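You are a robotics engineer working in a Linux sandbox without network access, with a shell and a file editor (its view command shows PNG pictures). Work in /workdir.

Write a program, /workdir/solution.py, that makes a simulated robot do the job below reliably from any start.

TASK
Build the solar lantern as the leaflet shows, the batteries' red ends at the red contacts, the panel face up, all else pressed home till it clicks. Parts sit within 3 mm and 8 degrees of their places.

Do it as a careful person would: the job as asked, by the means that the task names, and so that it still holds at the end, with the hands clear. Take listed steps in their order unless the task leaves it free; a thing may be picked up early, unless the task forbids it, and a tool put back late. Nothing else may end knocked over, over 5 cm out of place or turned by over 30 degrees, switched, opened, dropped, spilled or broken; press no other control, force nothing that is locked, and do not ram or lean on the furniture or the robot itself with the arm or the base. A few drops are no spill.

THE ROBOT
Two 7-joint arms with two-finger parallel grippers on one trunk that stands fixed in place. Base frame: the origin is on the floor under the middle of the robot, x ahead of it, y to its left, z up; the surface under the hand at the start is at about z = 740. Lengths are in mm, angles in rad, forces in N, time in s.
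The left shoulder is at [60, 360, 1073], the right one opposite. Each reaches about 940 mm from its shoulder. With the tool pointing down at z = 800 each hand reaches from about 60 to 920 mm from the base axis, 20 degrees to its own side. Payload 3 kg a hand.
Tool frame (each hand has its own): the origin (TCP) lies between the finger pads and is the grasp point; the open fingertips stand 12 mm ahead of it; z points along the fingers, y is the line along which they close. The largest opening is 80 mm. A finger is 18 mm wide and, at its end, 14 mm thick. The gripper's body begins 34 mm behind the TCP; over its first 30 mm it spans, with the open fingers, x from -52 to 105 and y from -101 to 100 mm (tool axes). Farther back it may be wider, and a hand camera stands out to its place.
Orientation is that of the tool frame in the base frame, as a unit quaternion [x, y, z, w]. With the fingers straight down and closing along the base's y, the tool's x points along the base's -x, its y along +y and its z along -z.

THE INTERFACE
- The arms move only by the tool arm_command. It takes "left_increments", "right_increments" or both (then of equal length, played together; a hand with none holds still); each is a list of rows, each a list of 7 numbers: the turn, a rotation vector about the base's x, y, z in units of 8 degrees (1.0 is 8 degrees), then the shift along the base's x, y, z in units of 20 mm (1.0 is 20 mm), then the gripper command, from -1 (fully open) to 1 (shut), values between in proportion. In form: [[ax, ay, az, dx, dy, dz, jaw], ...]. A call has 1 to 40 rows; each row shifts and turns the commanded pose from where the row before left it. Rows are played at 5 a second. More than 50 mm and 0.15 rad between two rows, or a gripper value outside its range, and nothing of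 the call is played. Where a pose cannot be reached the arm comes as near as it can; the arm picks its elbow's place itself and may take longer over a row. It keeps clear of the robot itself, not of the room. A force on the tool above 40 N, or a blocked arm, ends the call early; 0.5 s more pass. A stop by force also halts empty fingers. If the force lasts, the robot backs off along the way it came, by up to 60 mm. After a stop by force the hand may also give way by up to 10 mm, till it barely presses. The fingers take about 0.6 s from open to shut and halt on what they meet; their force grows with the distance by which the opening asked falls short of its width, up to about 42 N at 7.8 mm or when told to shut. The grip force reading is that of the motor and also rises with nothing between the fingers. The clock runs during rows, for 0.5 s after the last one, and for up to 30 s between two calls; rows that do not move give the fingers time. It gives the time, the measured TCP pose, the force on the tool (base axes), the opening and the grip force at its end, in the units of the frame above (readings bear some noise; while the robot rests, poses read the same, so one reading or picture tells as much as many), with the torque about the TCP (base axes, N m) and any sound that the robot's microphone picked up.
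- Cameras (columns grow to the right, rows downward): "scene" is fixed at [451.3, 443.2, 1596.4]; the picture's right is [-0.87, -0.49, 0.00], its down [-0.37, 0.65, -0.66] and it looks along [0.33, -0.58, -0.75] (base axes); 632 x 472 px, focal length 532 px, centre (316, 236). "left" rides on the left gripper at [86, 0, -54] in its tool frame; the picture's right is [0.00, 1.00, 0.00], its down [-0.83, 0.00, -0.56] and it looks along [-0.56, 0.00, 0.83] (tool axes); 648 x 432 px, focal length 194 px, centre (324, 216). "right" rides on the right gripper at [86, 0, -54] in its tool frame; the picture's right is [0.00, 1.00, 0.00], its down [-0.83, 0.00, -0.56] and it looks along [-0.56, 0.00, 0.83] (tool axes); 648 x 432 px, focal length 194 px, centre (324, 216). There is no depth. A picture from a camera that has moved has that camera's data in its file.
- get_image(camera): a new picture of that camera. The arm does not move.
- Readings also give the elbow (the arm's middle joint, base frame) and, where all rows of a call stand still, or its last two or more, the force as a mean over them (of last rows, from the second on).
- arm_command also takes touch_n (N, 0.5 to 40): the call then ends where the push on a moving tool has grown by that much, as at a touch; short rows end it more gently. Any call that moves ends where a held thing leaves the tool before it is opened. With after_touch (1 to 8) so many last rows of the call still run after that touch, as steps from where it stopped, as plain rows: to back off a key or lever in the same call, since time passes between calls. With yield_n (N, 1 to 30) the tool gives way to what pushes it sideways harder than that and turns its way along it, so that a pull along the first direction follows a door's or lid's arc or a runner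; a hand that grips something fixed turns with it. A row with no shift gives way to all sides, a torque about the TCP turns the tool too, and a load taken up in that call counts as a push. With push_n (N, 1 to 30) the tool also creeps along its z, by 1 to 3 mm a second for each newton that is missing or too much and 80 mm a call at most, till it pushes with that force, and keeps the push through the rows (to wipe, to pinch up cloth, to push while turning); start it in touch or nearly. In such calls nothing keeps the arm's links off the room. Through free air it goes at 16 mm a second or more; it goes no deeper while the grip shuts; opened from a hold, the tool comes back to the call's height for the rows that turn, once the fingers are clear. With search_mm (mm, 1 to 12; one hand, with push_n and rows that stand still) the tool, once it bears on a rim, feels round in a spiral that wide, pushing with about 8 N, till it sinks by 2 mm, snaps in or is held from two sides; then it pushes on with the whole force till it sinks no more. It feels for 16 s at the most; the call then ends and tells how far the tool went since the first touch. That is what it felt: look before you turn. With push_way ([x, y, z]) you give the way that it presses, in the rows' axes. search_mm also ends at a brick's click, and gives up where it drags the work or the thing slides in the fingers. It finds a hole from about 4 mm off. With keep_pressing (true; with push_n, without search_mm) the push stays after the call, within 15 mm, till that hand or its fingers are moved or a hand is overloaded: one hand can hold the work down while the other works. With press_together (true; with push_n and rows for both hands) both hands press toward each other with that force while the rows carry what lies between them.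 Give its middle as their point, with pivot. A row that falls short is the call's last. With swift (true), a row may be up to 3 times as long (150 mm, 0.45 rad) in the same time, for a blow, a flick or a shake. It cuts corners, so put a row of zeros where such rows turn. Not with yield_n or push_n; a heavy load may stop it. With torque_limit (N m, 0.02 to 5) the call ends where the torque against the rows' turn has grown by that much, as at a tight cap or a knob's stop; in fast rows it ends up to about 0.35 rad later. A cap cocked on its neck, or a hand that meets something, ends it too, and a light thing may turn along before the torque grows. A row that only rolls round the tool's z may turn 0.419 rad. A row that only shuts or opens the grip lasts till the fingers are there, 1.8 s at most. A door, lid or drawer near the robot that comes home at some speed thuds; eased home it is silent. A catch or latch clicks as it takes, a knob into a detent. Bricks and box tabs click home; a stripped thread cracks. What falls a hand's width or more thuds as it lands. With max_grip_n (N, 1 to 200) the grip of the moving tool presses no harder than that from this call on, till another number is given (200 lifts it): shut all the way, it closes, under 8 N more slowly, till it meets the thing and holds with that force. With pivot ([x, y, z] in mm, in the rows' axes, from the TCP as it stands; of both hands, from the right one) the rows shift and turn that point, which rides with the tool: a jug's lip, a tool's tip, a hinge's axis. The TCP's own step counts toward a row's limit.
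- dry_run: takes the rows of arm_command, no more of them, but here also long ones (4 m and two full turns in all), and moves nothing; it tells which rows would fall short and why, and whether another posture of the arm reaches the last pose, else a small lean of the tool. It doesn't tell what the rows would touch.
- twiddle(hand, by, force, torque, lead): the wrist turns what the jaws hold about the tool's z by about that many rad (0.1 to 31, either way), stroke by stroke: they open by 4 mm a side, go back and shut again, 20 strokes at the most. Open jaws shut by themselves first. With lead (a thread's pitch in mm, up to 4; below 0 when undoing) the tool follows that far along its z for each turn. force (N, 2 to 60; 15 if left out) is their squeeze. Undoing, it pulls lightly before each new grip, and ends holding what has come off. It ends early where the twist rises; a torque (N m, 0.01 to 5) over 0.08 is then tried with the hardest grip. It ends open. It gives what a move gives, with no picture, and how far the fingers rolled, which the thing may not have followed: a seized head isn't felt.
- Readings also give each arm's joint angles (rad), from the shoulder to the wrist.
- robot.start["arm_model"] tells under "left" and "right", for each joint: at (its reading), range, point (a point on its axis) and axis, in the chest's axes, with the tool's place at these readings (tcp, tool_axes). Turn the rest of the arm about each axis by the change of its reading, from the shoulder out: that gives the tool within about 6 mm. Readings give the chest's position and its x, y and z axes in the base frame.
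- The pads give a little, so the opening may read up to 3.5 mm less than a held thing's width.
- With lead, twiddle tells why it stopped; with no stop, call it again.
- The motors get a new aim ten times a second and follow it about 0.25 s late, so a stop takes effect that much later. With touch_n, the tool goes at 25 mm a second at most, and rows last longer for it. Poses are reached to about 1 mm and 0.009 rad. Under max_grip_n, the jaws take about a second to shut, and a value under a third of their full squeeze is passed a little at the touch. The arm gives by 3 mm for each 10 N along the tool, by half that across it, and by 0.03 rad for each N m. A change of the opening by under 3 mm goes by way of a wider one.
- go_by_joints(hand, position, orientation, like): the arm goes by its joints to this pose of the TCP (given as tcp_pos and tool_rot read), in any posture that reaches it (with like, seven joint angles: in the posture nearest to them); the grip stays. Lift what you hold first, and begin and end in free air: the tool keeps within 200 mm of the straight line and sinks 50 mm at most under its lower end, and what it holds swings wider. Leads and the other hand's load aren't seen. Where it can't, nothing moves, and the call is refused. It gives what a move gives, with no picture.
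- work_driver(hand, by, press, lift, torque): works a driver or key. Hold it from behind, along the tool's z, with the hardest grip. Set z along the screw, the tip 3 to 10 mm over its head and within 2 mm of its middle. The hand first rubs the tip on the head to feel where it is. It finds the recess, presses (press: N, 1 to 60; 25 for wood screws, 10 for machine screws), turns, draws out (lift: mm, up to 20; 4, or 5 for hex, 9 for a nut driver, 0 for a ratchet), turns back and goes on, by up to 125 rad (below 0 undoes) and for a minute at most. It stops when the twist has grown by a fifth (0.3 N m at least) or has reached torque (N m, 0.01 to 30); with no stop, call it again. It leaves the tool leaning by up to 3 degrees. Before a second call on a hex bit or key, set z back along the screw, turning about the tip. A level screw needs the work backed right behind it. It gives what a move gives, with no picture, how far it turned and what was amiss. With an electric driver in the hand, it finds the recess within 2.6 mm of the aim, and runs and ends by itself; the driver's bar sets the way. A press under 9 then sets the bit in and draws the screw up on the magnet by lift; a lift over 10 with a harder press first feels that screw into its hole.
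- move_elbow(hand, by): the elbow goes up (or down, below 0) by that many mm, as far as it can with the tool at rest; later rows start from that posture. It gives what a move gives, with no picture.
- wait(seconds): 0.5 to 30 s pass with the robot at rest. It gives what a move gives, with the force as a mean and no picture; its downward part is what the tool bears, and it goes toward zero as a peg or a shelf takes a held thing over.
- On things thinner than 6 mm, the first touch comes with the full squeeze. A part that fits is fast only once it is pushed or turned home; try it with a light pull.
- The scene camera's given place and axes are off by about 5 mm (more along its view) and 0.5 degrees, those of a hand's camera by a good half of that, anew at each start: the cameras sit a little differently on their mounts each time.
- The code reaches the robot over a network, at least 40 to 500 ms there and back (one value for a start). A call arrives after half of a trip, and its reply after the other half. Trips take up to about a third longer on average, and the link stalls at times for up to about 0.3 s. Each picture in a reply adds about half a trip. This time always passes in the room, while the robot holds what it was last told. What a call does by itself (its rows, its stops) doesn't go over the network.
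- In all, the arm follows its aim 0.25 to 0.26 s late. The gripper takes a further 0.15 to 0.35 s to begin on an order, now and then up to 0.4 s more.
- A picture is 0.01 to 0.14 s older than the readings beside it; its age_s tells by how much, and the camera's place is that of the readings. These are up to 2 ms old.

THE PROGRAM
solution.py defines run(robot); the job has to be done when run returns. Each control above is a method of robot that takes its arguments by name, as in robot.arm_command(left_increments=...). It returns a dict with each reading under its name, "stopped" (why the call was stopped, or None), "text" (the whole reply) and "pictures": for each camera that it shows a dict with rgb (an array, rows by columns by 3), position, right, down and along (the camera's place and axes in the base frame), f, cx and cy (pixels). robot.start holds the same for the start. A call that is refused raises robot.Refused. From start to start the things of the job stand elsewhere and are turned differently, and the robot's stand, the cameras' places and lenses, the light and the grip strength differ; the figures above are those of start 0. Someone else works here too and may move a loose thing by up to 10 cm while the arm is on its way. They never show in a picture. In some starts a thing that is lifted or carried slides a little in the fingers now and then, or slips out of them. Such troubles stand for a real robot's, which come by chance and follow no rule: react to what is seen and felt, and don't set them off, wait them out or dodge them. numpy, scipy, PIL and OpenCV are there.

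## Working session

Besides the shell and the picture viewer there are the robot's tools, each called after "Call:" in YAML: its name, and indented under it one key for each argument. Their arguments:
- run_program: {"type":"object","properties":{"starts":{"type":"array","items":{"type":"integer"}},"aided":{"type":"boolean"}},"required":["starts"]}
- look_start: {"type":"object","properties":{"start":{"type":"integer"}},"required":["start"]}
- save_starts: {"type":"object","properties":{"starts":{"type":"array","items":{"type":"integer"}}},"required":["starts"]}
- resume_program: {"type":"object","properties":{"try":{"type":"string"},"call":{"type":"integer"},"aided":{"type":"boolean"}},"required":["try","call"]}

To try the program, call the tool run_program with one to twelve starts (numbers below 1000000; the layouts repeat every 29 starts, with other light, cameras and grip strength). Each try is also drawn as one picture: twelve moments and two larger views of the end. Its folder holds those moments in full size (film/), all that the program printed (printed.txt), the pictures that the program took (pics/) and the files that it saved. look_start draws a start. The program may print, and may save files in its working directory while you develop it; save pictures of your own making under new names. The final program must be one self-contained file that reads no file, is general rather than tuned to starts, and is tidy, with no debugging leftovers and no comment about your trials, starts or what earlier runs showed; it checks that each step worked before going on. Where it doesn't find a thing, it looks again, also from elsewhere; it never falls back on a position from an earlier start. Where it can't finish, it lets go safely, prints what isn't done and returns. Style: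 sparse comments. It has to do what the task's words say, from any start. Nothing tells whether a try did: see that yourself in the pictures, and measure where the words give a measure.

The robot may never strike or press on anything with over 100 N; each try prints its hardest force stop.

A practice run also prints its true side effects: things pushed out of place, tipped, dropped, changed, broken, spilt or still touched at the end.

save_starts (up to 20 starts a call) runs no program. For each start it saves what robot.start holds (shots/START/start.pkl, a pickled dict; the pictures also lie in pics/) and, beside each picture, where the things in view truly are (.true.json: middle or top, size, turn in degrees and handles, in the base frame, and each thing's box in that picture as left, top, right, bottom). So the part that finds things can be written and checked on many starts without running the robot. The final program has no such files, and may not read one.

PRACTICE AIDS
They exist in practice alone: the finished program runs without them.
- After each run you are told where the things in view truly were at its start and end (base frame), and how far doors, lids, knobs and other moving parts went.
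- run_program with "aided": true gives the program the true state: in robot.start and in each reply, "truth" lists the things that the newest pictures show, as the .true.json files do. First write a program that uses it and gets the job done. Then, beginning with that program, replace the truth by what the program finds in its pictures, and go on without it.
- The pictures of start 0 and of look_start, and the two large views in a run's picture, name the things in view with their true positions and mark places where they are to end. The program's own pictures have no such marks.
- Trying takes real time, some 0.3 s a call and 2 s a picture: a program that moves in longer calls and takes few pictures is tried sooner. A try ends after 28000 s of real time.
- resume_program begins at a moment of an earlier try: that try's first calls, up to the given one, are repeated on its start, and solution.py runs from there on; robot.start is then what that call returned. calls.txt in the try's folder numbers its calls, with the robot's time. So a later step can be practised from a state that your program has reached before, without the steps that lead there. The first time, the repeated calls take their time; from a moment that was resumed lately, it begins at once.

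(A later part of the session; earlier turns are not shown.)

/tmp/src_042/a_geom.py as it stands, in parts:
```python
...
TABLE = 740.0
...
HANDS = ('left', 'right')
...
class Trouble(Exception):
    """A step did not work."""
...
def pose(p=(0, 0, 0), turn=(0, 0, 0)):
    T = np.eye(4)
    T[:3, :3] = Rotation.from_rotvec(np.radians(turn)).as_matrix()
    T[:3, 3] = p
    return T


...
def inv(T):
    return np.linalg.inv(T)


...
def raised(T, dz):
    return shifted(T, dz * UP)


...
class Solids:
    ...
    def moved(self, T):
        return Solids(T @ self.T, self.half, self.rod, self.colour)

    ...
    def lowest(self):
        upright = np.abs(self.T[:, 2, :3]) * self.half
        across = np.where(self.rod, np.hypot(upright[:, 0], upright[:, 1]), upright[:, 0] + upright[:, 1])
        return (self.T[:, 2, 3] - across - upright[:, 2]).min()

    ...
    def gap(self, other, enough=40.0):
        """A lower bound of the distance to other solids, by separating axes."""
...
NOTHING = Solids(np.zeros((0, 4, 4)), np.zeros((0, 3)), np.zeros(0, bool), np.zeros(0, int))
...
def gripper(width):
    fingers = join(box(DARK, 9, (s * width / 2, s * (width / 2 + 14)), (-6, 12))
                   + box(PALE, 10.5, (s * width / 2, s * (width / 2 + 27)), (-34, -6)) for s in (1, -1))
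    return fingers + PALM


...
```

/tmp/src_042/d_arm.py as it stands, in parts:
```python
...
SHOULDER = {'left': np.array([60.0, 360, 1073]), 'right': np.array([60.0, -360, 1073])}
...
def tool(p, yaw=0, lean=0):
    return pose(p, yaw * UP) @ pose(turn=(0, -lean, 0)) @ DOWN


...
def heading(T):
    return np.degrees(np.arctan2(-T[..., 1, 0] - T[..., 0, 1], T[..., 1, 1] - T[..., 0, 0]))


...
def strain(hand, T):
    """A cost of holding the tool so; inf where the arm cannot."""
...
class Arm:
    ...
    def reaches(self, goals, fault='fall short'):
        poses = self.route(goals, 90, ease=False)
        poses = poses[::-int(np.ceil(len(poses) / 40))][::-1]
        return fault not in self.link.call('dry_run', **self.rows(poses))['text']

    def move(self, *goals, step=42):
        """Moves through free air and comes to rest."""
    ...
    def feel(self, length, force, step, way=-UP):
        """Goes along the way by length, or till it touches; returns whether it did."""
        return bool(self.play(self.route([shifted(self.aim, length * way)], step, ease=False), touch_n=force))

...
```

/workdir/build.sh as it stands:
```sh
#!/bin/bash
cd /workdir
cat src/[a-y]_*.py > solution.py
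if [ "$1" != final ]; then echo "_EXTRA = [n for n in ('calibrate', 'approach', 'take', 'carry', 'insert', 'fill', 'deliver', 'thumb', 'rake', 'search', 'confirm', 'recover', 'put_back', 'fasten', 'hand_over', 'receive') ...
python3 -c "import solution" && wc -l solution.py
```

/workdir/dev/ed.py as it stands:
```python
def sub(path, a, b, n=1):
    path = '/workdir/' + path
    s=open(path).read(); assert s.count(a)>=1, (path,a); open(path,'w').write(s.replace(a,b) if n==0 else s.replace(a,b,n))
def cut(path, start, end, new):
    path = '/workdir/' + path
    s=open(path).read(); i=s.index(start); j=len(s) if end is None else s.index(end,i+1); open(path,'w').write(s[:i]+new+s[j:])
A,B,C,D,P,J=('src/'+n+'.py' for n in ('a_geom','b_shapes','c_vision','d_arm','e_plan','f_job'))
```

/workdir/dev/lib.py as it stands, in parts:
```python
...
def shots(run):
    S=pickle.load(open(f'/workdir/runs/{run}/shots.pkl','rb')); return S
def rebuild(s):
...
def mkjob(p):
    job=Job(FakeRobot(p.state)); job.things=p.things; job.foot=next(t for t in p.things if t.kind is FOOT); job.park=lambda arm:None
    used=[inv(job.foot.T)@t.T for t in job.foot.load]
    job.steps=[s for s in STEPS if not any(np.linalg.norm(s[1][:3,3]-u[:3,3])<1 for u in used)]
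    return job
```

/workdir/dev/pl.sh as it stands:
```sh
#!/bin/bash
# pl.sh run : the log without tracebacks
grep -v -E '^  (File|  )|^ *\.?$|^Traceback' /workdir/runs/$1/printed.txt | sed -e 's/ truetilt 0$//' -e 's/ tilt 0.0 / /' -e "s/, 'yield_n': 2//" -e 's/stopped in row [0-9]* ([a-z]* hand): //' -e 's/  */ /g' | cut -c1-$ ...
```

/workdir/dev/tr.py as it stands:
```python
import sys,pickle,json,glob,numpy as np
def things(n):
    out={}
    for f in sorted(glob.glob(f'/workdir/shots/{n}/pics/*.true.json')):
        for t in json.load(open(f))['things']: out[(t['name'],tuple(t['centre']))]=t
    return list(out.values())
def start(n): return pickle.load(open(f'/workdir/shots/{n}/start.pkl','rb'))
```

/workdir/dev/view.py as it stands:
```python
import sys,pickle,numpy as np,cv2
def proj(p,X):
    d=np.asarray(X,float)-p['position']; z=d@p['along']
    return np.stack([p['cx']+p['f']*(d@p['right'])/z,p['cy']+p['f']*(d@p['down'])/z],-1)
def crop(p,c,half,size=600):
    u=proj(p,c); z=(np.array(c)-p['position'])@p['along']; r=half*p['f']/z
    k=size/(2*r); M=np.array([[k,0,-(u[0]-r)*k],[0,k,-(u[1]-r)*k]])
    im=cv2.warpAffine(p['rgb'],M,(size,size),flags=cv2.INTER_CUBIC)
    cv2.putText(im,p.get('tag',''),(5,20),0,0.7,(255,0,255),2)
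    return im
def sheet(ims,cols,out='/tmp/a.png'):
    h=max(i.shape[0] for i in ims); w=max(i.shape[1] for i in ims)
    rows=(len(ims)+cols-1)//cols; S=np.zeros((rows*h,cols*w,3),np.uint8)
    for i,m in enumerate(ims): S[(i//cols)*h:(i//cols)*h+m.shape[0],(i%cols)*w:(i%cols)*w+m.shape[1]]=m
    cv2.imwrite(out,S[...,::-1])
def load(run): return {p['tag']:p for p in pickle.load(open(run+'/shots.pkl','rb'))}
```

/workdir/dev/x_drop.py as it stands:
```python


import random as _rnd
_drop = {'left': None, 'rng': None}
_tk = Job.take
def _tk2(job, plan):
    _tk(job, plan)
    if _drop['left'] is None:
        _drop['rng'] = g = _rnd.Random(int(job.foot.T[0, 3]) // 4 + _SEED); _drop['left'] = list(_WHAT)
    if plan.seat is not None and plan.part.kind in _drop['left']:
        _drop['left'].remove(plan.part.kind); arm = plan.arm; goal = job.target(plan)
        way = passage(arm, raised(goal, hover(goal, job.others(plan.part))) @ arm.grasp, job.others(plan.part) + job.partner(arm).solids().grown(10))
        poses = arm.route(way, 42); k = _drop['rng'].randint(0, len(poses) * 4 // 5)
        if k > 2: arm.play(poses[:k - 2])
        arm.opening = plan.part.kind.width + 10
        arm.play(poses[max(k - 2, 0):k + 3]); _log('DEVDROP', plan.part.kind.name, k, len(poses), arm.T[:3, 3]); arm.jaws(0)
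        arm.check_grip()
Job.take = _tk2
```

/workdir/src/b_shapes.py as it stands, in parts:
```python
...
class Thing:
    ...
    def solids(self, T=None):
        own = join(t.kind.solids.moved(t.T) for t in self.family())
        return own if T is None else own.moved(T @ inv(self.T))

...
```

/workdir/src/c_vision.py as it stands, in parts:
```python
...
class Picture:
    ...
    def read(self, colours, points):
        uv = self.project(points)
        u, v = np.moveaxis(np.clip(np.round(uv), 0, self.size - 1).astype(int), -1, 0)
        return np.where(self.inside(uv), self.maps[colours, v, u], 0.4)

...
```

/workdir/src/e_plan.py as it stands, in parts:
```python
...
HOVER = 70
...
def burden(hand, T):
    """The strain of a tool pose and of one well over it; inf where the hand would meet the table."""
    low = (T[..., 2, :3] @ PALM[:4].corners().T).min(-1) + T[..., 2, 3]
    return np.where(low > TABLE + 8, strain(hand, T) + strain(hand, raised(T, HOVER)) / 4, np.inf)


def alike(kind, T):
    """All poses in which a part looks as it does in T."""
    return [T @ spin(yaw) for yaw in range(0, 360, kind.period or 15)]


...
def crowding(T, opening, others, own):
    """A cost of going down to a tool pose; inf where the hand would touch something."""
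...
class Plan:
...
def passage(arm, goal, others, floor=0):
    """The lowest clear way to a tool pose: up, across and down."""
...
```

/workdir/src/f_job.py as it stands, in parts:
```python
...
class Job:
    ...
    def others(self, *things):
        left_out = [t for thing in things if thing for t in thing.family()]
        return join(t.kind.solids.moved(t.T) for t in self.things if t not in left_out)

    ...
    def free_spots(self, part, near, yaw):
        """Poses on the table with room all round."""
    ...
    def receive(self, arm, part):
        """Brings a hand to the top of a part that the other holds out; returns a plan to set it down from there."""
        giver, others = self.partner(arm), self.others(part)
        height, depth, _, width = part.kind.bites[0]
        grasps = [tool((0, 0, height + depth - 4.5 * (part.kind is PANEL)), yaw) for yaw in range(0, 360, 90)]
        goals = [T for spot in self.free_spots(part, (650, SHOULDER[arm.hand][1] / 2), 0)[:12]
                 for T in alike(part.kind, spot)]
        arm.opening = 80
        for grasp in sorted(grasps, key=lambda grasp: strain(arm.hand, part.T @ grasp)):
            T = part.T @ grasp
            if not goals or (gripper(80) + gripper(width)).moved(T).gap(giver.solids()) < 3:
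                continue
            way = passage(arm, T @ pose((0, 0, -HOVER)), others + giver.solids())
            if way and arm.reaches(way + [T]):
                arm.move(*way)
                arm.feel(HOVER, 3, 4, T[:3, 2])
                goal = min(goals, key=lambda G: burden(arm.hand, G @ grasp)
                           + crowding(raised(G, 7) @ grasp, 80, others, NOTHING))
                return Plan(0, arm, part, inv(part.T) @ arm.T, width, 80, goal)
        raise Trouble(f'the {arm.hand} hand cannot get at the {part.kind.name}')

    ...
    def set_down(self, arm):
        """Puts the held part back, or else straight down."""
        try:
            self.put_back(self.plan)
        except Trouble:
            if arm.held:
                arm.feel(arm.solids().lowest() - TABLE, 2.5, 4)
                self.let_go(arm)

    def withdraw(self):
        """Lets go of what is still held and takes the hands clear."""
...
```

Call:
run_program:
  starts: [3,20,9]
  aided: true

```text
start 3: the program ran to its end; ended at 623 s after 223 calls; force stops 0; side effects: sl roof on the floor; picture: runs/045_start3/film.png
truly, at the start (base frame, mm): lantern foot middle [712.0, -67.0, 756.0], turned -97.0 degrees; lantern solar panel middle [633.0, 64.0, 756.0], turned -95.0 degrees; red-ended battery middle [642.0, 168.0, 753.0], turned -5.0 degrees; red-ended battery middle [638.0, 123.0, 753.0], turned -5.0 degrees; lamp unit middle [826.0, -57.0, 774.0], turned -79.0 degrees; opal shade middle [775.0, 173.0, 776.0], turned -111.0 degrees; corner post middle [837.0, -276.0, 804.0], turned -116.0 degrees; corner post middle [819.0, -312.0, 804.0], turned -116.0 degrees; corner post middle [801.0, -348.0, 804.0], turned -116.0 degrees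; corner post middle [783.0, -384.0, 804.0], turned -116.0 degrees; lantern roof middle [676.0, -293.0, 754.0], turned -84.0 degrees; panel frame middle [585.0, -400.0, 748.0], turned -87.0 degrees; parts rest middle [637.0, 108.0, 747.0], turned -95.0 degrees; brake disc middle [230.0, -930.0, 748.0], turned 180.0 degrees; blue parts tray middle [225.0, -985.0, 745.0], turned 180.0 degrees; small solder spool middle [298.0, -1030.0, 760.0], turned 180.0 degrees
truly, at the end (base frame, mm): lantern foot middle [712.0, -67.0, 756.0], turned -97.0 degrees; lantern solar panel middle [644.0, -181.0, 741.0], turned -180.0 degrees; red-ended battery middle [642.0, 168.0, 753.0], turned -5.0 degrees; red-ended battery middle [638.0, 123.0, 753.0], turned -5.0 degrees; lamp unit middle [826.0, -57.0, 774.0], turned -79.0 degrees; opal shade middle [775.0, 173.0, 776.0], turned -111.0 degrees; corner post middle [837.0, -276.0, 804.0], turned -116.0 degrees; corner post middle [819.0, -312.0, 804.0], turned -116.0 degrees; corner post middle [801.0, -348.0, 804.0], turned -116.0 degrees; corner post middle [783.0, -384.0, 804.0], turned -116.0 degrees; lantern roof middle [271.0, 410.0, 14.0], turned -175.0 degrees; panel frame middle [585.0, -400.0, 748.0], turned -87.0 degrees
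                                                                                                                                                                                                                                                                                                                                                                                                                                                                                                                                                                                                                                                                                                                                                                                                                                                                                                                                                                                                                                                                                                                                                                                                                                                                                                                                                                                                                                                                                                                                                                                                                                                                                                                                                                                                                                                                                                                                                                                                                                                                                                                                                                                                                                                                                                                                                                                                                                                                                                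                                                                                                  .

start 20: the program ran to its end; ended at 924 s after 351 calls; force stops 0; side effects: none; picture: runs/045_start20/film.png
truly, at the start (base frame, mm): lantern foot middle [775.0, -73.0, 756.0], turned -90.0 degrees; lantern solar panel middle [632.0, 41.0, 756.0], turned -95.0 degrees; red-ended battery middle [641.0, 145.0, 753.0], turned -5.0 degrees; red-ended battery middle [637.0, 100.0, 753.0], turned -5.0 degrees; lamp unit middle [800.0, 43.0, 774.0], turned -87.0 degrees; opal shade middle [815.0, 169.0, 776.0], turned -114.0 degrees; corner post middle [859.0, -264.0, 804.0], turned -121.0 degrees; corner post middle [839.0, -298.0, 804.0], turned -121.0 degrees; corner post middle [818.0, -332.0, 804.0], turned -121.0 degrees; corner post middle [798.0, -367.0, 804.0], turned -121.0 degrees; lantern roof middle [670.0, -288.0, 754.0], turned -95.0 degrees; panel frame middle [686.0, -408.0, 748.0], turned -98.0 degrees; parts rest middle [636.0, 85.0, 747.0], turned -95.0 degrees; post holder middle [828.0, -315.0, 752.0], turned -121.0 degrees
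truly, at the end (base frame, mm): lantern foot middle [775.0, -73.0, 756.0], turned -90.0 degrees; red-ended battery middle [641.0, 145.0, 753.0], turned -5.0 degrees; red-ended battery middle [637.0, 100.0, 753.0], turned -5.0 degrees; lamp unit middle [800.0, 43.0, 774.0], turned -87.0 degrees; opal shade middle [815.0, 169.0, 776.0], turned -114.0 degrees; corner post middle [859.0, -264.0, 804.0], turned -121.0 degrees; corner post middle [839.0, -298.0, 804.0], turned -121.0 degrees; corner post middle [818.0, -332.0, 804.0], turned -121.0 degrees; corner post middle [798.0, -367.0, 804.0], turned -121.0 degrees; lantern roof middle [584.0, -209.0, 754.0], turned 90.0 degrees; panel frame middle [735.0, -207.0, 748.0], turned -180.0 degrees
                                                                                                                                                                                                                                                                                                                                                                                                                                                                                                                                                                                                                                                                                                                                                                                                                                                                                                                                                                                                                                                                                                                                                                                                                                                                                                                                                                                                                                                                                                                                                                                                                                                                                                          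                                                                                                                                                                                                                                                                                                                                                                                                                                                                                                                                                                                                                                                                                                                                                                                                                                                                                        .

start 9: the program ran to its end; ended at 1140 s after 420 calls; force stops 0; side effects: none; picture: runs/045_start9/film.png
truly, at the start (base frame, mm): lantern foot middle [705.0, -74.0, 756.0], turned -106.0 degrees; lantern solar panel middle [647.0, 105.0, 756.0], turned -76.0 degrees; red-ended battery middle [621.0, 206.0, 753.0], turned 14.0 degrees; red-ended battery middle [633.0, 162.0, 753.0], turned 14.0 degrees; lamp unit middle [844.0, -30.0, 774.0], turned -109.0 degrees; opal shade middle [754.0, 193.0, 776.0], turned -105.0 degrees; corner post middle [803.0, -299.0, 804.0], turned -71.0 degrees; corner post middle [816.0, -337.0, 804.0], turned -71.0 degrees; corner post middle [829.0, -375.0, 804.0], turned -71.0 degrees; corner post middle [842.0, -413.0, 804.0], turned -71.0 degrees; lantern roof middle [673.0, -259.0, 754.0], turned -98.0 degrees; panel frame middle [715.0, -397.0, 748.0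], turned -89.0 degrees; parts rest middle [636.0, 148.0, 747.0], turned -76.0 degrees
truly, at the end (base frame, mm): lantern foot middle [705.0, -74.0, 756.0], turned -106.0 degrees; lantern solar panel middle [584.0, 300.0, 741.0], turned -180.0 degrees; red-ended battery middle [621.0, 206.0, 753.0], turned 14.0 degrees; red-ended battery middle [633.0, 162.0, 753.0], turned 14.0 degrees; lamp unit middle [844.0, -30.0, 774.0], turned -109.0 degrees; opal shade middle [754.0, 193.0, 776.0], turned -105.0 degrees; corner post middle [803.0, -299.0, 804.0], turned -71.0 degrees; corner post middle [816.0, -337.0, 804.0], turned -71.0 degrees; corner post middle [829.0, -375.0, 804.0], turned -71.0 degrees; corner post middle [842.0, -413.0, 804.0], turned -71.0 degrees; lantern roof middle [585.0, -210.0, 754.0], turned -90.0 degrees; panel frame middle [646.0, -390.0, 748.0], turned 90.0 degrees; parts rest middle [636.0, 148.0, 747.0], turned -76.0 degrees
                                                                                                                                                                                                                                                                                                                                                                                                                                                                                                                                                                                                                                                                                                                                                                                                                                                                                                                                                                                                                                                                                                                                                                                                                                                                                                                                                                                                                                                                             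                                                                                                                                                                                                                                                                                                                                                                                                                                                                                                                                                                                                                                                                                                                                                                                                                                                                                                                                                                                                                                                                                                                     .
```

```bash
cd /workdir && for s in 3 20 9; do echo == $s; dev/pl.sh 045_start$s 200 | tail -n +10 | grep -E "DEVJAWS [a-z]* 0|DEVF|TROUBLE|PLAN [a-z]|RAKED|held|heard|thud" | cut -c1-150; done; dev/pl.sh 045_start3 200 | tail -22
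```

```text
== 3
[50|67] PLAN solar panel right last=False cost 19.2 lean 40 then 50 tilted 90 to [570. 0. 980.] call 25
[103|106] DEVJAWS left 0 None ([570.1, 7.5, 980.7], 43.2, [-0.2, -0.1, 0.3]) ([569.9, -4.5, 986.4], 43.5, [-0.2, -0.7, -0.1])
[136|144] held 0.71 w 43.2 slid [-0.3 -6. 11. ] [-103.9 -104. -36.9] solar panel at [675.2 298.9 794.4] yaw -180.0 tilt 0.8 ERR [ 0.2 -0.1 1.4] yaw 0.
[225|245] PLAN solar panel left last=False cost 32.3 lean 0 then 90 tilted 90 to [570. 0. 980.] call 85
[284|283] DEVJAWS right 0 None ([569.9, 9.9, 980.5], 43.1, [0.7, -0.6, -0.1]) ([570.5, -8.4, 980.6], 43.3, [-0.2, -0.2, -0.2])
[311|315] held 0.75 w 43.3 slid [-0.3 0.3 17.4] [126.8 127.1 1.1] solar panel at [ 645.9 -179.6 800.6] yaw 0.3 tilt 0.6 ERR [0.9 0.4 0.6] yaw 0.3 true
[395|412] PLAN roof right last=False cost 39.9 lean 15 then 75 tilted 90 to [570. 0. 980.] call 146
[420|426] PLAN roof right last=False cost 39.9 lean 15 then 75 tilted 90 to [570. 0. 980.] call 151
[458|463] DEVJAWS left 0 None ([570.4, 31.4, 978.6], 46.6, [1.2, 1.7, 1.5]) ([570.0, -1.6, 980.7], 43.6, [-1.1, -1.6, -2.5])
[487|491] held 0.75 w 46.5 slid [-0.8 -2.1 32.1] [-119.1 -119.7 -15.4] roof at [645.8 302.2 804.3] yaw 0.0 tilt 0.3 ERR [ 0.8 -0.8 1.3] yaw 0.0 trueti
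[531|549] PLAN roof left last=False cost 46.3 lean 0 then 90 tilted 90 to [570. 0. 980.] call 198
[591|578] DEVJAWS right 0 None ([570.4, 6.2, 980.2], 46.4, [-0.3, 0.2, -0.4]) ([572.0, -25.3, 981.0], 43.7, [0.4, -0.3, 0.4])
[603|592] TROUBLE in carry no clear way for the right arm
[603|592] DEVFAIL no clear way for the right arm
[603|592] TROUBLE in put_back no clear way for the right arm
[613|602] #221 r {} at [570.7, -25.9, 914.1] F [-0.7, 0.1, -1.1] w 53.6 thud, thud 
== 20
[58|68] PLAN solar panel left last=False cost 18.6 lean 40 then 50 tilted 90 to [570. 0. 980.] call 27
[95|102] DEVJAWS right 0 None ([570.1, 5.2, 985.0], 43.4, [-1.2, -0.4, 1.0]) ([572.0, -6.0, 977.4], 43.0, [0.3, 0.3, 0.3])
[121|128] held 0.77 w 43.0 slid [ 2. 6.4 11.1] [ 104. -104. 38.7] solar panel at [ 615.4 -119.4 792. ] yaw 180.0 tilt 0.5 ERR [ 0.4 -0.4 -0. ] yaw -0.
[203|226] PLAN solar panel right last=False cost 32.3 lean 0 then 90 tilted 90 to [570. 0. 980.] call 87
[267|264] DEVJAWS left 0 None ([570.2, 5.9, 977.7], 42.8, [-0.6, 0.8, 0.6]) ([568.7, -9.9, 978.8], 43.0, [1.1, 0.1, -0.1])
[292|292] held 0.70 w 42.8 slid [-2.1 -1. 15.2] [-126.1 126. -3.9] solar panel at [645.7 300.6 792.9] yaw 180.0 tilt 3.4 ERR [ 0.7 0.6 -0.1] yaw -0.0
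[392|392] PLAN roof right last=False cost 39.8 lean 15 then 75 tilted 90 to [570. 0. 980.] call 153
[428|424] DEVJAWS left 0 None ([570.6, 30.8, 979.5], 46.0, [-0.4, -0.7, -1.6]) ([570.4, -2.2, 980.5], 43.6, [-0.3, -0.5, 0.7])
[459|462] held 0.73 w 46.0 slid [-0.4 -0.9 32.5] [-119.2 -119.7 -16.2] roof at [764. 299.5 849.9] yaw -90.0 tilt 0.5 ERR [ 0. -0.5 0.9] yaw -0.0 truet
[497|515] PLAN roof left last=False cost 46.4 lean 0 then 90 tilted 90 to [570. 0. 980.] call 200
[555|544] DEVJAWS right 0 None ([570.3, 5.1, 980.5], 46.3, [-0.7, 0.2, 2.8]) ([571.1, -25.6, 978.4], 43.4, [0.0, -0.1, -0.8])
[584|574] held 0.80 w 43.4 slid [ 1.1 -0.2 30.5] [-127.2 127. -0.3] roof at [ 587.1 -210.4 803.5] yaw -0.1 tilt 0.1 ERR [ 0.1 -0.4 0.5] yaw -0.1
[622|631] PLAN panel frame right last=False cost 23.3 lean 25 then 65 tilted 90 to [570. 0. 980.] call 248
[695|674] DEVJAWS left 0 None ([570.2, 16.8, 980.1], 57.4, [-0.4, -0.2, 0.0]) ([570.3, 1.2, 982.9], 57.5, [-0.1, 0.1, -0.4])
[724|703] held 0.82 w 57.4 slid [-0.6 -3.1 14. ] [-112.9 -114.3 -25.5] panel frame at [764.8 300.1 845.5] yaw -179.9 tilt 0.4 ERR [-0.2 -0.9 1.5] yaw 
[764|757] PLAN panel frame left last=False cost 23.3 lean 25 then 65 tilted 90 to [570. 0. 980.] call 300
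[825|789] DEVJAWS right 0 None ([569.7, -0.2, 983.8], 57.4, [-0.2, -0.2, 2.9]) ([570.1, -13.2, 980.0], 57.2, [-0.3, 0.0, -0.9])
[852|820] held 0.84 w 57.2 slid [ 0.8 2.2 12.6] [ 113.4 -113.5 25.6] panel frame at [ 735.3 -209. 805.8] yaw -90.0 tilt 0.1 ERR [0.3 0. 0.8] yaw -0.0
== 9
[58|68] PLAN solar panel left last=False cost 18.5 lean 40 then 50 tilted 90 to [570. 0. 980.] call 27
[98|104] DEVJAWS right 0 None ([570.8, 5.2, 987.5], 43.3, [0.2, -1.2, 3.8]) ([570.4, -7.1, 979.9], 43.4, [1.2, 2.1, 0.0])
[126|137] held 0.74 w 43.4 slid [ 0.2 5.9 11.2] [ 104.1 -103.8 39. ] solar panel at [ 584.7 -150.9 799.8] yaw 179.5 tilt 0.6 ERR [ 0.7 -0.9 0.8] yaw -
[207|236] PLAN solar panel right last=False cost 32.3 lean 0 then 90 tilted 90 to [570. 0. 980.] call 89
[274|276] DEVJAWS left 0 None ([570.1, 6.2, 979.1], 43.1, [0.0, 0.2, -0.4]) ([570.4, -10.8, 979.0], 42.9, [-0.4, -0.2, -0.6])
[299|305] held 0.67 w 43.1 slid [-0. -0.6 15.3] [ 126.8 -127.1 0.3] solar panel at [582.8 300.1 793.5] yaw 0.4 tilt 1.0 ERR [-0.2 0.1 1.5] yaw 0.4
[405|408] PLAN roof right last=False cost 39.8 lean 15 then 75 tilted 90 to [570. 0. 980.] call 158
[442|444] DEVJAWS left 0 None ([570.7, 30.6, 979.1], 46.4, [-0.2, -0.2, 0.0]) ([571.5, -2.3, 981.2], 43.5, [-0.5, -0.7, 0.9])
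[476|479] held 0.78 w 46.4 slid [-1.2 -1.6 31.7] [-119.2 -119. -14.8] roof at [ 584. -209. 804.3] yaw 90.2 tilt 0.4 ERR [-0. -0. 1.3] yaw 0.2 truetilt
[744|707] PLAN roof right last=False cost 46.3 lean 0 then 90 tilted 90 to [570. 0. 980.] call 275
[778|734] DEVJAWS left 0 None ([569.7, 26.4, 979.4], 43.6, [1.2, 0.6, 0.3]) ([570.2, -5.7, 979.6], 46.6, [-0.4, 0.6, 1.2])
[809|765] held 0.77 w 43.6 slid [ 0.1 -0.2 31.5] [-179.6 -0. -0.2] roof at [ 585.9 -209.5 803.8] yaw -0.4 tilt 0.4 ERR [-0.1 0.5 0.8] yaw -0.4
[853|823] PLAN panel frame right last=False cost 24.2 lean 20 then 70 tilted 90 to [570. 0. 980.] call 323
[920|869] DEVJAWS left 0 None ([569.3, 16.9, 978.6], 57.2, [0.7, 0.1, 0.6]) ([569.4, 2.0, 981.5], 57.5, [0.4, 0.4, 0.5])
[948|913] held 0.80 w 57.2 slid [-0.4 -2.7 14. ] [-115.5 -116.3 -20. ] panel frame at [674.6 300.6 844.3] yaw 180.0 tilt 1.1 ERR [-0.4 -0.4 1.3] yaw -
[984|970] PLAN panel frame left last=False cost 23.9 lean 20 then 70 tilted 90 to [570. 0. 980.] call 371
[1048|1009] DEVJAWS right 0 None ([570.2, -1.3, 981.7], 57.7, [-0.7, 0.7, 4.2]) ([571.4, -16.6, 979.0], 57.4, [1.0, -0.3, 0.0])
[1075|1040] held 0.87 w 57.4 slid [ 1.4 1.9 14. ] [ 116.2 -116.6 21.3] panel frame at [ 646.5 -388.5 800. ] yaw 179.7 tilt 0.6 ERR [-0.5 -0.5 1. ] yaw
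[487|488] watch [(array([645.2, 138.7, 863.7]), 90, 40)] worker 0
[487|491] pic 48 foot 1.00 at [712.1 -66.5 756.5] yaw -96.7 ERR [0.1 0.5 0.5] yaw 0.3
[487|491] held 0.75 w 46.5 slid [-0.8 -2.1 32.1] [-119.1 -119.7 -15.4] roof at [645.8 302.2 804.3] yaw 0.0 tilt 0.3 ERR [ 0.8 -0.8 1.3] yaw 0.0 truetilt 179
[492|496] #181 l {'touch_n': 2.5} at [644.3, 299.1, 773.3] F [0.8, -0.4, 0.4] w 46.5 touch; 
[531|536] tumbled 0.89 pic 52 from [643.8 298.9 765.2] roof at [644.6 298.7 753.5] yaw 179.7 tilt 180.0
[531|538] hunt 0.60 roof at [644.5 299.9 753. ] yaw -0.6 tilt 0.0
[531|538] RETRIEVED roof at [644.6 298.7 753.5] yaw 179.7 tilt 180.0
[531|549] PLAN roof left last=False cost 46.3 lean 0 then 90 tilted 90 to [570. 0. 980.] call 198
[557|552] pic 53 sure 0.97 roof at [644.6 298.4 753.5] yaw 179.9 tilt 180.0
[560|555] pic 54 sure 0.96 roof at [645.8 297.6 753.5] yaw 179.9 tilt 180.0
[560|555] DEVPLAN2 True
[562|557] #204 l {'touch_n': 4} at [645.6, 297.7, 775.1] F [-0.2, -0.6, -0.2] w 62.6 
[583|575] #211 r {'touch_n': 3} at [571.8, -25.2, 981.3] F [0.6, 0.7, 0.0] w 79.3 
[591|578] DEVJAWS right 0 None ([570.4, 6.2, 980.2], 46.4, [-0.3, 0.2, -0.4]) ([572.0, -25.3, 981.0], 43.7, [0.4, -0.3, 0.4])
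[593|581] DEVJAWS left 80 None ([570.5, 6.2, 980.2], 79.5, [0.0, -1.8, -0.2]) ([571.9, -25.4, 980.9], 43.7, [0.5, 0.0, 0.1])
[603|591] DEVHANDED2 [(array([ 430.9, 421.3, 1010.1]), 79.5), (array([571.9, -25.3, 980.9]), 43.7)]
[603|592] TROUBLE in carry no clear way for the right arm
[603|592] DEVFAIL no clear way for the right arm
[603|592] TROUBLE in put_back no clear way for the right arm
[603|599] #219 r {'touch_n': 2.5} at [570.5, -26.3, 845.5] F [-0.3, 0.2, 0.0] w 43.7 
[613|602] #221 r {} at [570.7, -25.9, 914.1] F [-0.7, 0.1, -1.1] w 53.6 thud, thud 
[623|607] END pictures 57 calls 223
```

```bash
cd /workdir && cat > /tmp/e.py <<'EOF'
exec(open('/workdir/dev/ed.py').read())
cut(J, "        goals = [T for spot in self.free_spots(part, (650, SHOULDER", "        raise Trouble(f'the {arm.hand} hand cannot get at", """        spots = [T for spot in self.free_spots(part, (680, 0), 0) for T in alike(part.kind, spot)]
        arm.opening = 80
        for grasp in sorted(grasps, key=lambda grasp: strain(arm.hand, part.T @ grasp)):
            T = part.T @ grasp
            goal = next((G for G in spots if burden(arm.hand, G @ grasp) < 2
                         and np.isfinite(crowding(raised(G, 7) @ grasp, 80, others, NOTHING))), None)
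            if goal is None or (gripper(80) + gripper(width)).moved(T).gap(giver.solids()) < 3:
                continue
            way = passage(arm, T @ pose((0, 0, -HOVER)), others + giver.solids())
            if way and arm.reaches(way + [T]):
                arm.move(*way)
                arm.feel(HOVER, 3, 4, T[:3, 2])
                return Plan(0, arm, part, inv(part.T) @ arm.T, width, 80, goal)
""")
sub(J, """            if arm.held:
                arm.feel(arm.solids().lowest() - TABLE, 2.5, 4)
""", """            if arm.held:
                x, y, z = arm.aim[:3, 3]
                arm.move(tool((max(x, 610), y, max(z, 1000)), heading(arm.aim)))
                arm.feel(arm.aim[2, 3] - TABLE, 2.5, 4)
""")
EOF
python3 /tmp/e.py; export OMP_NUM_THREADS=1; cat > /tmp/v.py <<'EOF'
exec(open('/workdir/dev/lib.py').read())
S=shots('045_start3'); p=rebuild(S[-1]); job=mkjob(p); part=p.held; o=job.others(part)
for hand in HANDS:
  for yaw in (0,90):
    t=time.time(); grasp=tool((0,0,26),yaw)
    spots=[T for spot in job.free_spots(part,(680,0),0) for T in alike(part.kind,spot)]
    g=[G[:3,3] for G in spots if burden(hand,G@grasp)<2 and np.isfinite(crowding(raised(G,7)@grasp,80,o,NOTHING))]
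    print(hand,len(spots),len(g),g[:3],time.time()-t)
EOF
python3 /tmp/v.py
```

```text
left 44 31 [array([765. ,  60. , 739.5]), array([645. , 300. , 739.5]), array([645. , 300. , 739.5])] 0.11227822303771973
left 44 31 [array([765. ,  60. , 739.5]), array([645. , 300. , 739.5]), array([645. , 300. , 739.5])] 0.10594916343688965
right 44 0 [] 0.08576822280883789
right 44 0 [] 0.08643555641174316
```

```bash
cd /workdir && (cat dev/x_drop.py; echo "_SEED, _WHAT = 11, [BATTERY, LAMP, ROOF, PANEL, FRAME]") > /tmp/x.py; ./build.sh /tmp/x.py
```

```text
1980 solution.py
```

Call:
run_program:
  starts: [2,13,4,10,16,24]
  aided: true

```text
start 2: the program ran to its end; ended at 1891 s after 827 calls; force stops 0; side effects: none; picture: runs/046_start2/film.png
truly, at the start (base frame, mm): lantern foot middle [707.0, -108.0, 756.0], turned -88.0 degrees; lantern solar panel middle [680.0, 71.0, 756.0], turned -80.0 degrees; red-ended battery middle [662.0, 173.0, 753.0], turned 10.0 degrees; red-ended battery middle [670.0, 129.0, 753.0], turned 10.0 degrees; lamp unit middle [788.0, 29.0, 774.0], turned -92.0 degrees; opal shade middle [803.0, 216.0, 776.0], turned -101.0 degrees; corner post middle [801.0, -242.0, 804.0], turned -74.0 degrees; corner post middle [812.0, -280.0, 804.0], turned -74.0 degrees; corner post middle [823.0, -319.0, 804.0], turned -74.0 degrees; corner post middle [834.0, -357.0, 804.0], turned -74.0 degrees; lantern roof middle [630.0, -264.0, 754.0], turned -66.0 degrees; panel frame middle [683.0, -420.0, 748.0], turned -80.0 degrees; parts rest middle [672.0, 114.0, 747.0], turned -80.0 degrees; post holder middle [818.0, -300.0, 752.0], turned -74.0 degrees
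truly, at the end (base frame, mm): lantern foot middle [635.0, -113.0, 756.0], turned -84.0 degrees; lantern solar panel middle [635.0, -113.0, 872.0], turned 96.0 degrees; lamp unit middle [635.0, -113.0, 790.0], turned -174.0 degrees; opal shade middle [635.0, -113.0, 818.0], turned -84.0 degrees; corner post middle [681.0, -150.0, 803.0], turned -69.0 degrees; corner post middle [672.0, -67.0, 803.0], turned -54.0 degrees; corner post middle [597.0, -159.0, 803.0], turned -54.0 degrees; corner post middle [589.0, -76.0, 803.0], turned -54.0 degrees; lantern roof middle [635.0, -113.0, 861.0], turned -84.0 degrees; panel frame middle [635.0, -113.0, 869.0], turned 6.0 degrees
                                                                                                                                                                                                                                                                                                                                                                                                                                                                                                                                                                                                                                                                                                                                                                                                                                                                                                                                                                                                                                                                                                                                                                                                                                                                                                                                                                                                                                                                                                                                                                                                                                                                                                                                                                                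                                                                                                                                                                                                                                                                                                                                                                                                                                                                                                                                                                                                                                                                                                                                                                                                                  .

start 13: the program ran to its end; ended at 486 s after 231 calls; force stops 0; side effects: none; picture: runs/046_start13/film.png
truly, at the start (base frame, mm): lantern foot middle [703.0, -82.0, 756.0], turned -104.0 degrees; lantern solar panel middle [613.0, 80.0, 756.0], turned -93.0 degrees; red-ended battery middle [619.0, 184.0, 753.0], turned -3.0 degrees; red-ended battery middle [616.0, 139.0, 753.0], turned -3.0 degrees; lamp unit middle [844.0, 42.0, 774.0], turned -92.0 degrees; opal shade middle [791.0, 210.0, 776.0], turned -72.0 degrees; corner post middle [794.0, -200.0, 804.0], turned -96.0 degrees; corner post middle [790.0, -240.0, 804.0], turned -96.0 degrees; corner post middle [786.0, -280.0, 804.0], turned -96.0 degrees; corner post middle [782.0, -320.0, 804.0], turned -96.0 degrees; lantern roof middle [649.0, -232.0, 754.0], turned -84.0 degrees; panel frame middle [600.0, -337.0, 748.0], turned -91.0 degrees; parts rest middle [616.0, 124.0, 747.0], turned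 -93.0 degrees; post holder middle [788.0, -260.0, 752.0], turned -96.0 degrees
truly, at the end (base frame, mm): lantern foot middle [703.0, -81.0, 756.0], turned -104.0 degrees; lantern solar panel middle [613.0, 80.0, 756.0], turned -93.0 degrees; red-ended battery middle [718.0, -85.0, 767.0], turned -104.0 degrees; red-ended battery middle [932.0, 162.0, 747.0], turned -64.0 degrees; lamp unit middle [844.0, 42.0, 774.0], turned -92.0 degrees; opal shade middle [791.0, 210.0, 776.0], turned -72.0 degrees; corner post middle [794.0, -200.0, 804.0], turned -96.0 degrees; corner post middle [790.0, -240.0, 804.0], turned -96.0 degrees; corner post middle [786.0, -280.0, 804.0], turned -96.0 degrees; corner post middle [782.0, -320.0, 804.0], turned -96.0 degrees; lantern roof middle [649.0, -232.0, 754.0], turned -84.0 degrees; panel frame middle [600.0, -337.0, 748.0], turned -91.0 degrees; parts rest middle [616.0, 124.0, 747.0], turned -93.0 degrees
                                                                                                                                                                                                                                                                                                                                                                                                                                                                                                                                                                                                                                                                                                                                                                                                                                                                                                                                                                                                                                                                                                                                                                                                                                                                                                                                                                                                                                                                                     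                                                                                                                                                                                                                                                                                                                                                                                                                                                                                                                                                                                                                                                                                                                                                                                                                                                                                                                                                                                                                                                                                                             .

start 4: the program ran to its end; ended at 488 s after 231 calls; force stops 0; side effects: none; picture: runs/046_start4/film.png
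truly, at the start (base frame, mm): lantern foot middle [753.0, -47.0, 756.0], turned -93.0 degrees; lantern solar panel middle [628.0, -35.0, 756.0], turned -89.0 degrees; red-ended battery middle [626.0, 69.0, 753.0], turned 1.0 degrees; red-ended battery middle [626.0, 24.0, 753.0], turned 1.0 degrees; lamp unit middle [893.0, 60.0, 774.0], turned -58.0 degrees; opal shade middle [900.0, 178.0, 776.0], turned -57.0 degrees; corner post middle [830.0, -261.0, 804.0], turned -88.0 degrees; corner post middle [832.0, -301.0, 804.0], turned -88.0 degrees; corner post middle [833.0, -341.0, 804.0], turned -88.0 degrees; corner post middle [834.0, -381.0, 804.0], turned -88.0 degrees; lantern roof middle [698.0, -250.0, 754.0], turned -87.0 degrees; panel frame middle [748.0, -419.0, 748.0], turned -120.0 degrees; parts rest middle [627.0, 9.0, 747.0], turned -89.0 degrees
truly, at the end (base frame, mm): lantern foot middle [752.0, -47.0, 756.0], turned -93.0 degrees; lantern solar panel middle [628.0, -35.0, 756.0], turned -89.0 degrees; red-ended battery middle [884.0, 143.0, 747.0], turned -56.0 degrees; red-ended battery middle [767.0, -48.0, 767.0], turned -93.0 degrees; lamp unit middle [893.0, 60.0, 774.0], turned -58.0 degrees; opal shade middle [901.0, 179.0, 776.0], turned -56.0 degrees; corner post middle [830.0, -261.0, 804.0], turned -88.0 degrees; corner post middle [832.0, -301.0, 804.0], turned -88.0 degrees; corner post middle [833.0, -341.0, 804.0], turned -88.0 degrees; corner post middle [834.0, -381.0, 804.0], turned -88.0 degrees; lantern roof middle [698.0, -250.0, 754.0], turned -87.0 degrees; panel frame middle [748.0, -419.0, 748.0], turned -120.0 degrees
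                                                                                                                                                                                                                                                                                                                                                                                                                                                                                                                                                                                                                                                                                                                                                                                                                                                                                                                                                                                                                                                                                                                                                                                                                                                                                                                                                                                                                                                                                                                                                                                                                                                                                                                                                                                                                                                                                                                                                                                                                                                                                                                                                                                                                                                                                                                                                                                                                                                                                                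                                                                                                  .

start 10: the program ran to its end; ended at 969 s after 567 calls; force stops 0; side effects: none; picture: runs/046_start10/film.png
truly, at the start (base frame, mm): lantern foot middle [739.0, -69.0, 756.0], turned -94.0 degrees; lantern solar panel middle [679.0, 89.0, 756.0], turned -83.0 degrees; red-ended battery middle [667.0, 192.0, 753.0], turned 7.0 degrees; red-ended battery middle [672.0, 148.0, 753.0], turned 7.0 degrees; lamp unit middle [863.0, 83.0, 774.0], turned -87.0 degrees; opal shade middle [813.0, 224.0, 776.0], turned -75.0 degrees; corner post middle [788.0, -249.0, 804.0], turned -94.0 degrees; corner post middle [785.0, -289.0, 804.0], turned -94.0 degrees; corner post middle [782.0, -329.0, 804.0], turned -94.0 degrees; corner post middle [779.0, -369.0, 804.0], turned -94.0 degrees; lantern roof middle [606.0, -183.0, 754.0], turned -84.0 degrees; panel frame middle [598.0, -358.0, 748.0], turned -93.0 degrees; parts rest middle [674.0, 133.0, 747.0], turned -83.0 degrees; post holder middle [783.0, -309.0, 752.0], turned -94.0 degrees
truly, at the end (base frame, mm): lantern foot middle [739.0, -70.0, 756.0], turned -95.0 degrees; lantern solar panel middle [738.0, -70.0, 872.0], turned -95.0 degrees; lamp unit middle [739.0, -70.0, 790.0], turned -95.0 degrees; opal shade middle [739.0, -70.0, 818.0], turned -95.0 degrees; corner post middle [777.0, -115.0, 803.0], turned -95.0 degrees; corner post middle [694.0, -108.0, 803.0], turned -79.0 degrees; corner post middle [700.0, -25.0, 803.0], turned -65.0 degrees; corner post middle [784.0, -31.0, 803.0], turned -80.0 degrees; lantern roof middle [739.0, -70.0, 861.0], turned -95.0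 degrees; panel frame middle [739.0, -70.0, 869.0], turned -94.0 degrees
                                                                                                                                                                                                                                                                                                                                                                                                                                                                                                                                                                                                                                                                                                                                                                                                                                                                                                                                                                                                                                                                                                                                                                                                                                                                                                                                                                                                                                                                                                                                                                                                                                                                                                                                                                                                                                                                                                                                                                                                                                                                                                                                                                                                                                                                                                                                                                                                                       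                                                                                                                                                                           .

start 16: the program ran to its end; ended at 1627 s after 849 calls; force stops 0; side effects: none; picture: runs/046_start16/film.png
truly, at the start (base frame, mm): lantern foot middle [741.0, -109.0, 756.0], turned -82.0 degrees; lantern solar panel middle [690.0, 124.0, 756.0], turned -55.0 degrees; red-ended battery middle [630.0, 210.0, 753.0], turned 35.0 degrees; red-ended battery middle [656.0, 173.0, 753.0], turned 35.0 degrees; lamp unit middle [799.0, 64.0, 774.0], turned -82.0 degrees; opal shade middle [833.0, 226.0, 776.0], turned -117.0 degrees; corner post middle [843.0, -177.0, 804.0], turned -85.0 degrees; corner post middle [847.0, -217.0, 804.0], turned -85.0 degrees; corner post middle [850.0, -257.0, 804.0], turned -85.0 degrees; corner post middle [853.0, -297.0, 804.0], turned -85.0 degrees; lantern roof middle [736.0, -268.0, 754.0], turned -103.0 degrees; panel frame middle [804.0, -447.0, 748.0], turned -67.0 degrees; parts rest middle [665.0, 160.0, 747.0], turned -55.0 degrees
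truly, at the end (base frame, mm): lantern foot middle [740.0, -108.0, 756.0], turned -81.0 degrees; lantern solar panel middle [740.0, -108.0, 872.0], turned -81.0 degrees; lamp unit middle [740.0, -108.0, 790.0], turned -81.0 degrees; opal shade middle [740.0, -108.0, 818.0], turned -81.0 degrees; corner post middle [692.0, -73.0, 803.0], turned -96.0 degrees; corner post middle [705.0, -156.0, 803.0], turned -82.0 degrees; corner post middle [788.0, -143.0, 803.0], turned -126.0 degrees; lantern roof middle [740.0, -108.0, 861.0], turned -81.0 degrees; panel frame middle [740.0, -108.0, 869.0], turned 99.0 degrees; parts rest middle [665.0, 160.0, 747.0], turned -55.0 degrees
                                                                                                                                                                                                                                                                                                                                                                                                                                                                                                                                                                                                                                                                                                                                                                                                                                                                                                                                                                                                                                                                                                                                                                                                                                                                                                                                                                                                                                                                                                                                                                                                                                                                                                                                                                               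                                                                                                                                                                                                                                                                                                                                                                                                                                                                                                                                                                                                                                                                                                                                                                                                                   .

start 24: the program ran to its end; ended at 1525 s after 764 calls; force stops 0; side effects: none; picture: runs/046_start24/film.png
truly, at the start (base frame, mm): lantern foot middle [736.0, -105.0, 756.0], turned -73.0 degrees; lantern solar panel middle [621.0, 34.0, 756.0], turned -76.0 degrees; red-ended battery middle [596.0, 135.0, 753.0], turned 14.0 degrees; red-ended battery middle [607.0, 91.0, 753.0], turned 14.0 degrees; lamp unit middle [823.0, 39.0, 774.0], turned -108.0 degrees; opal shade middle [800.0, 151.0, 776.0], turned -86.0 degrees; corner post middle [811.0, -256.0, 804.0], turned -96.0 degrees; corner post middle [808.0, -295.0, 804.0], turned -96.0 degrees; corner post middle [804.0, -335.0, 804.0], turned -96.0 degrees; corner post middle [800.0, -375.0, 804.0], turned -96.0 degrees; lantern roof middle [630.0, -273.0, 754.0], turned -55.0 degrees; panel frame middle [699.0, -429.0, 748.0], turned -61.0 degrees; parts rest middle [611.0, 77.0, 747.0], turned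 -76.0 degrees; post holder middle [806.0, -315.0, 752.0], turned -96.0 degrees
truly, at the end (base frame, mm): lantern foot middle [736.0, -104.0, 756.0], turned -74.0 degrees; lantern solar panel middle [736.0, -104.0, 872.0], turned -74.0 degrees; lamp unit middle [736.0, -104.0, 790.0], turned -164.0 degrees; opal shade middle [736.0, -104.0, 818.0], turned -74.0 degrees; corner post middle [684.0, -76.0, 803.0], turned -74.0 degrees; corner post middle [764.0, -52.0, 803.0], turned -89.0 degrees; corner post middle [707.0, -156.0, 803.0], turned -73.0 degrees; corner post middle [788.0, -133.0, 803.0], turned -74.0 degrees; lantern roof middle [736.0, -104.0, 861.0], turned 16.0 degrees; panel frame middle [736.0, -104.0, 869.0], turned 16.0 degrees
                                                                                                                                                                                                                                                                                                                                                                                                                                                                                                                                                                                                                                                                                                                                                                                                                                                                                                                                                                                                                                                                                                                                                                                                                                                                                                                                                                                                                                                                                                                                                                                                                                                                                               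                                                                                                                                                                                                                                                                                                                                                                                                                                                                                                                                                                                                                                                                                                                                                                                                                                                                                                   .
```

```bash
cd /workdir && export OMP_NUM_THREADS=1; N=2300 python3 dev/sm.py 046 | sed -e 's/tu0\.[0-9]* //g' -e 's/h([a-z ]*[0-9.]*) //g' -e 's/\[[-0-9. ]*\] yaw [-0-9.]* //g' -e 's/ U / /g'; for s in 13 4; do dev/pl.sh 046_start$s 150 | grep -E "DEVDROP|RETRIEVED"; done
```

```text
046_start10  |BAr DD battery FOUND(0.0 truetilt 65) |BAr tP* |BAl tP* |LAl DD lamp FOUND(0.0 truetilt 0) |LAl tP* |SHl t C(T,0.84,2.4) [shade] t* |POr tP* |POr t*P |POr tP* |POr tP* |ROr DD roof FOUND(0.0 truetilt 0) |ROr slid(0,4,-0°) slid(0,5,-1°) t C(T,0.83,1.7) [roof ] t8* |PVl DD solar FOUND(2.5 truetilt 0) |PVl t C(T,0.59,3.6) |FRr DD panel FOUND(0.0 truetilt 0) |FRr slid(1,4,-1°) slid(0,4,-0°) t C(T,0.87,2.2) [panel] t4* END 969|1156
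046_start13  |BAr DD battery FOUND(0.0 truetilt 160) |BAr tP* NOPLAN RAKED False !approach no way to bring the battery to its place! NOPLAN RAKED False !approach no way to bring the battery to its place! NOPLAN RAKED False !approach no way to bring the battery to its place! NOPLAN RAKED False !approach no way to bring the battery to its place! NOPLAN RAKED False !approach no way to bring the battery to its place! !fill no way to bring the battery to its place! Not done: battery, lamp unit, shade, post, post, post, post, roof, solar panel, panel frame (no way to bring the battery to its place) END 486|504
046_start16  |BAr {#38T} DD battery FOUND(20.0 truetilt 136) |BAr tP* |BAr tP* |LAl DD lamp U FOUND(0.0 truetilt 0) |LAr |LAl tP* |SHl t C(T,0.79,2.6) [shade] t5* |POr t*P |POr slid(2,10,-0°) slid(2,11,-0°) tP* |POr tPtP* |POr t*P |ROr DD roof FOUND(0.0 truetilt 0) |ROr slid(1,7,-1°) slid(0,7,-1°) t C(T,0.82,1.7) [roof ] t3* |PVr DD solar FOUND(2.5 truetilt 0) |PVr {DROP #499} !carry the solar panel slipped out! FOUND(171.9 truetilt 172) |PVlR t s0.56 slid(-1,15,125°) t FOUND(0.0 truetilt 0) |PVr s0.54 s0.56 slid(5,4,-20°) E(-1,-2,-4) {#603pp} t*t3p s0.47 slid(5,4,-20°) E(-3,-2,-3) t*t3 s0.47 slid(5,4,-20°) E(-2,-2,-2) t4 s0.48 slid(5,4,-20°) E(-3,-2,-3) t4 s0.47 slid(5,4,-20°) E(-3,-2,-3) t4 s0.47 slid(5,4,-20°) E(-2,-2,-3) t4 !insert the solar panel does not go in! !carry no clear way for the right arm! t FOUND(0.0 truetilt 0) |PVr s0.55 E(-3,-0,4) t4 s0.54 t C(T,0.48,1.6) [lamp ] t10 [roof ] t10 [shade] t7* |FRr {#777T} DD panel FOUND(0.0 truetilt 0) |FRr ttp C(T,0.82,1.8) [panel] t* [lamp ] t* END 1627|1735
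046_start2  |BAr DD battery FOUND(0.0 truetilt 168) |BAr |BAl tP* |BAl tP* |LAl DD lamp FOUND(119.1 truetilt 120) |LAlR FOUND(119.5 truetilt 120) |LAlR t FOUND(0.0 truetilt 0) |LAr t*P |SHl t C(T,0.77,2.2) [shade] t5* |POr tP* |POr tP* |POr t*P |POr t*P |ROr DD roof FOUND(0.0 truetilt 0) |ROr t C(T,0.92,1.5) [roof ] t4* |PVl {#510T} DD solar FOUND(168.4 truetilt 168) |PVlR t slid(0,15,120°) t FOUND(0.0 truetilt 0) |PVr slid(-2,5,26°) E(1,-3,-5) t4 s0.5 slid(-2,5,26°) E(1,-1,-5) tppt*tt s0.56 t C(T,0.59,3.2) [lamp ] t10 [roof ] t10 [shade] t8* |FRr {#691T} DD panel FOUND(180.0 truetilt 180) NOPLAN tPP FOUND(180.0) RAKED True |FRrR t slid(-2,14,-114°) t |FRr t C(T,0.90,1.4) [panel] tt* END 1891|1985
046_start24  |BAr DD battery FOUND(0.0 truetilt 23) |BAr tP* |SHlR t |BAl tP* |LAl DD lamp FOUND(0.0 truetilt 0) |LAl tP* |SHl t C(T,0.88,2.3) [shade] t4* |POr tP* |POr t*P |POr t*P |POr tP* |ROr DD roof FOUND(7.1 truetilt 7) |ROr {DROP #417} !carry the roof slipped out! FOUND(7.2 truetilt 7) |ROr {DROP #443} !take the roof slipped out! FOUND(6.9 truetilt 7) |ROr t C(T,0.90,1.5) [roof ] t11p* [lamp ] t* |PVr DD solar FOUND(1.2 truetilt 0) |PVr {DROP #572T} !carry the solar panel slipped out! FOUND(0.7 truetilt 0) |PVr s0.57 t C(T,0.50,1.4) |FRr {#633T} DD panel FOUND(161.5 truetilt 162) NOPLAN t3 FOUND(180.0) RAKED True |FRrR t slid(-1,14,115°) t |FRl t C(T,0.88,1.8) [panel] t* END 1525|1665
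046_start4  |BAr DD battery FOUND(0.0 truetilt 124) |BAr tP* NOPLAN RAKED False !approach no way to bring the battery to its place! NOPLAN RAKED False !approach no way to bring the battery to its place! NOPLAN RAKED False !approach no way to bring the battery to its place! NOPLAN RAKED False !approach no way to bring the battery to its place! NOPLAN RAKED False !approach no way to bring the battery to its place! !fill no way to bring the battery to its place! Not done: battery, lamp unit, shade, post, post, post, post, roof, solar panel, panel frame (no way to bring the battery to its place) END 488|499
[79|96] DEVDROP battery 11 23 [688.2 -17.4 834.3]
[134|146] RETRIEVED battery at [931.7 161.9 747. ] yaw -64.4 ERR [-0.3 -0.1 -0. ] yaw -0.4 truetilt 160
[77|91] DEVDROP battery 11 21 [736. -21. 834.1]
[131|140] RETRIEVED battery at [883.8 143.4 747. ] yaw -55.4 ERR [-0.2 0.4 0. ] yaw 0.6 truetilt 124
```

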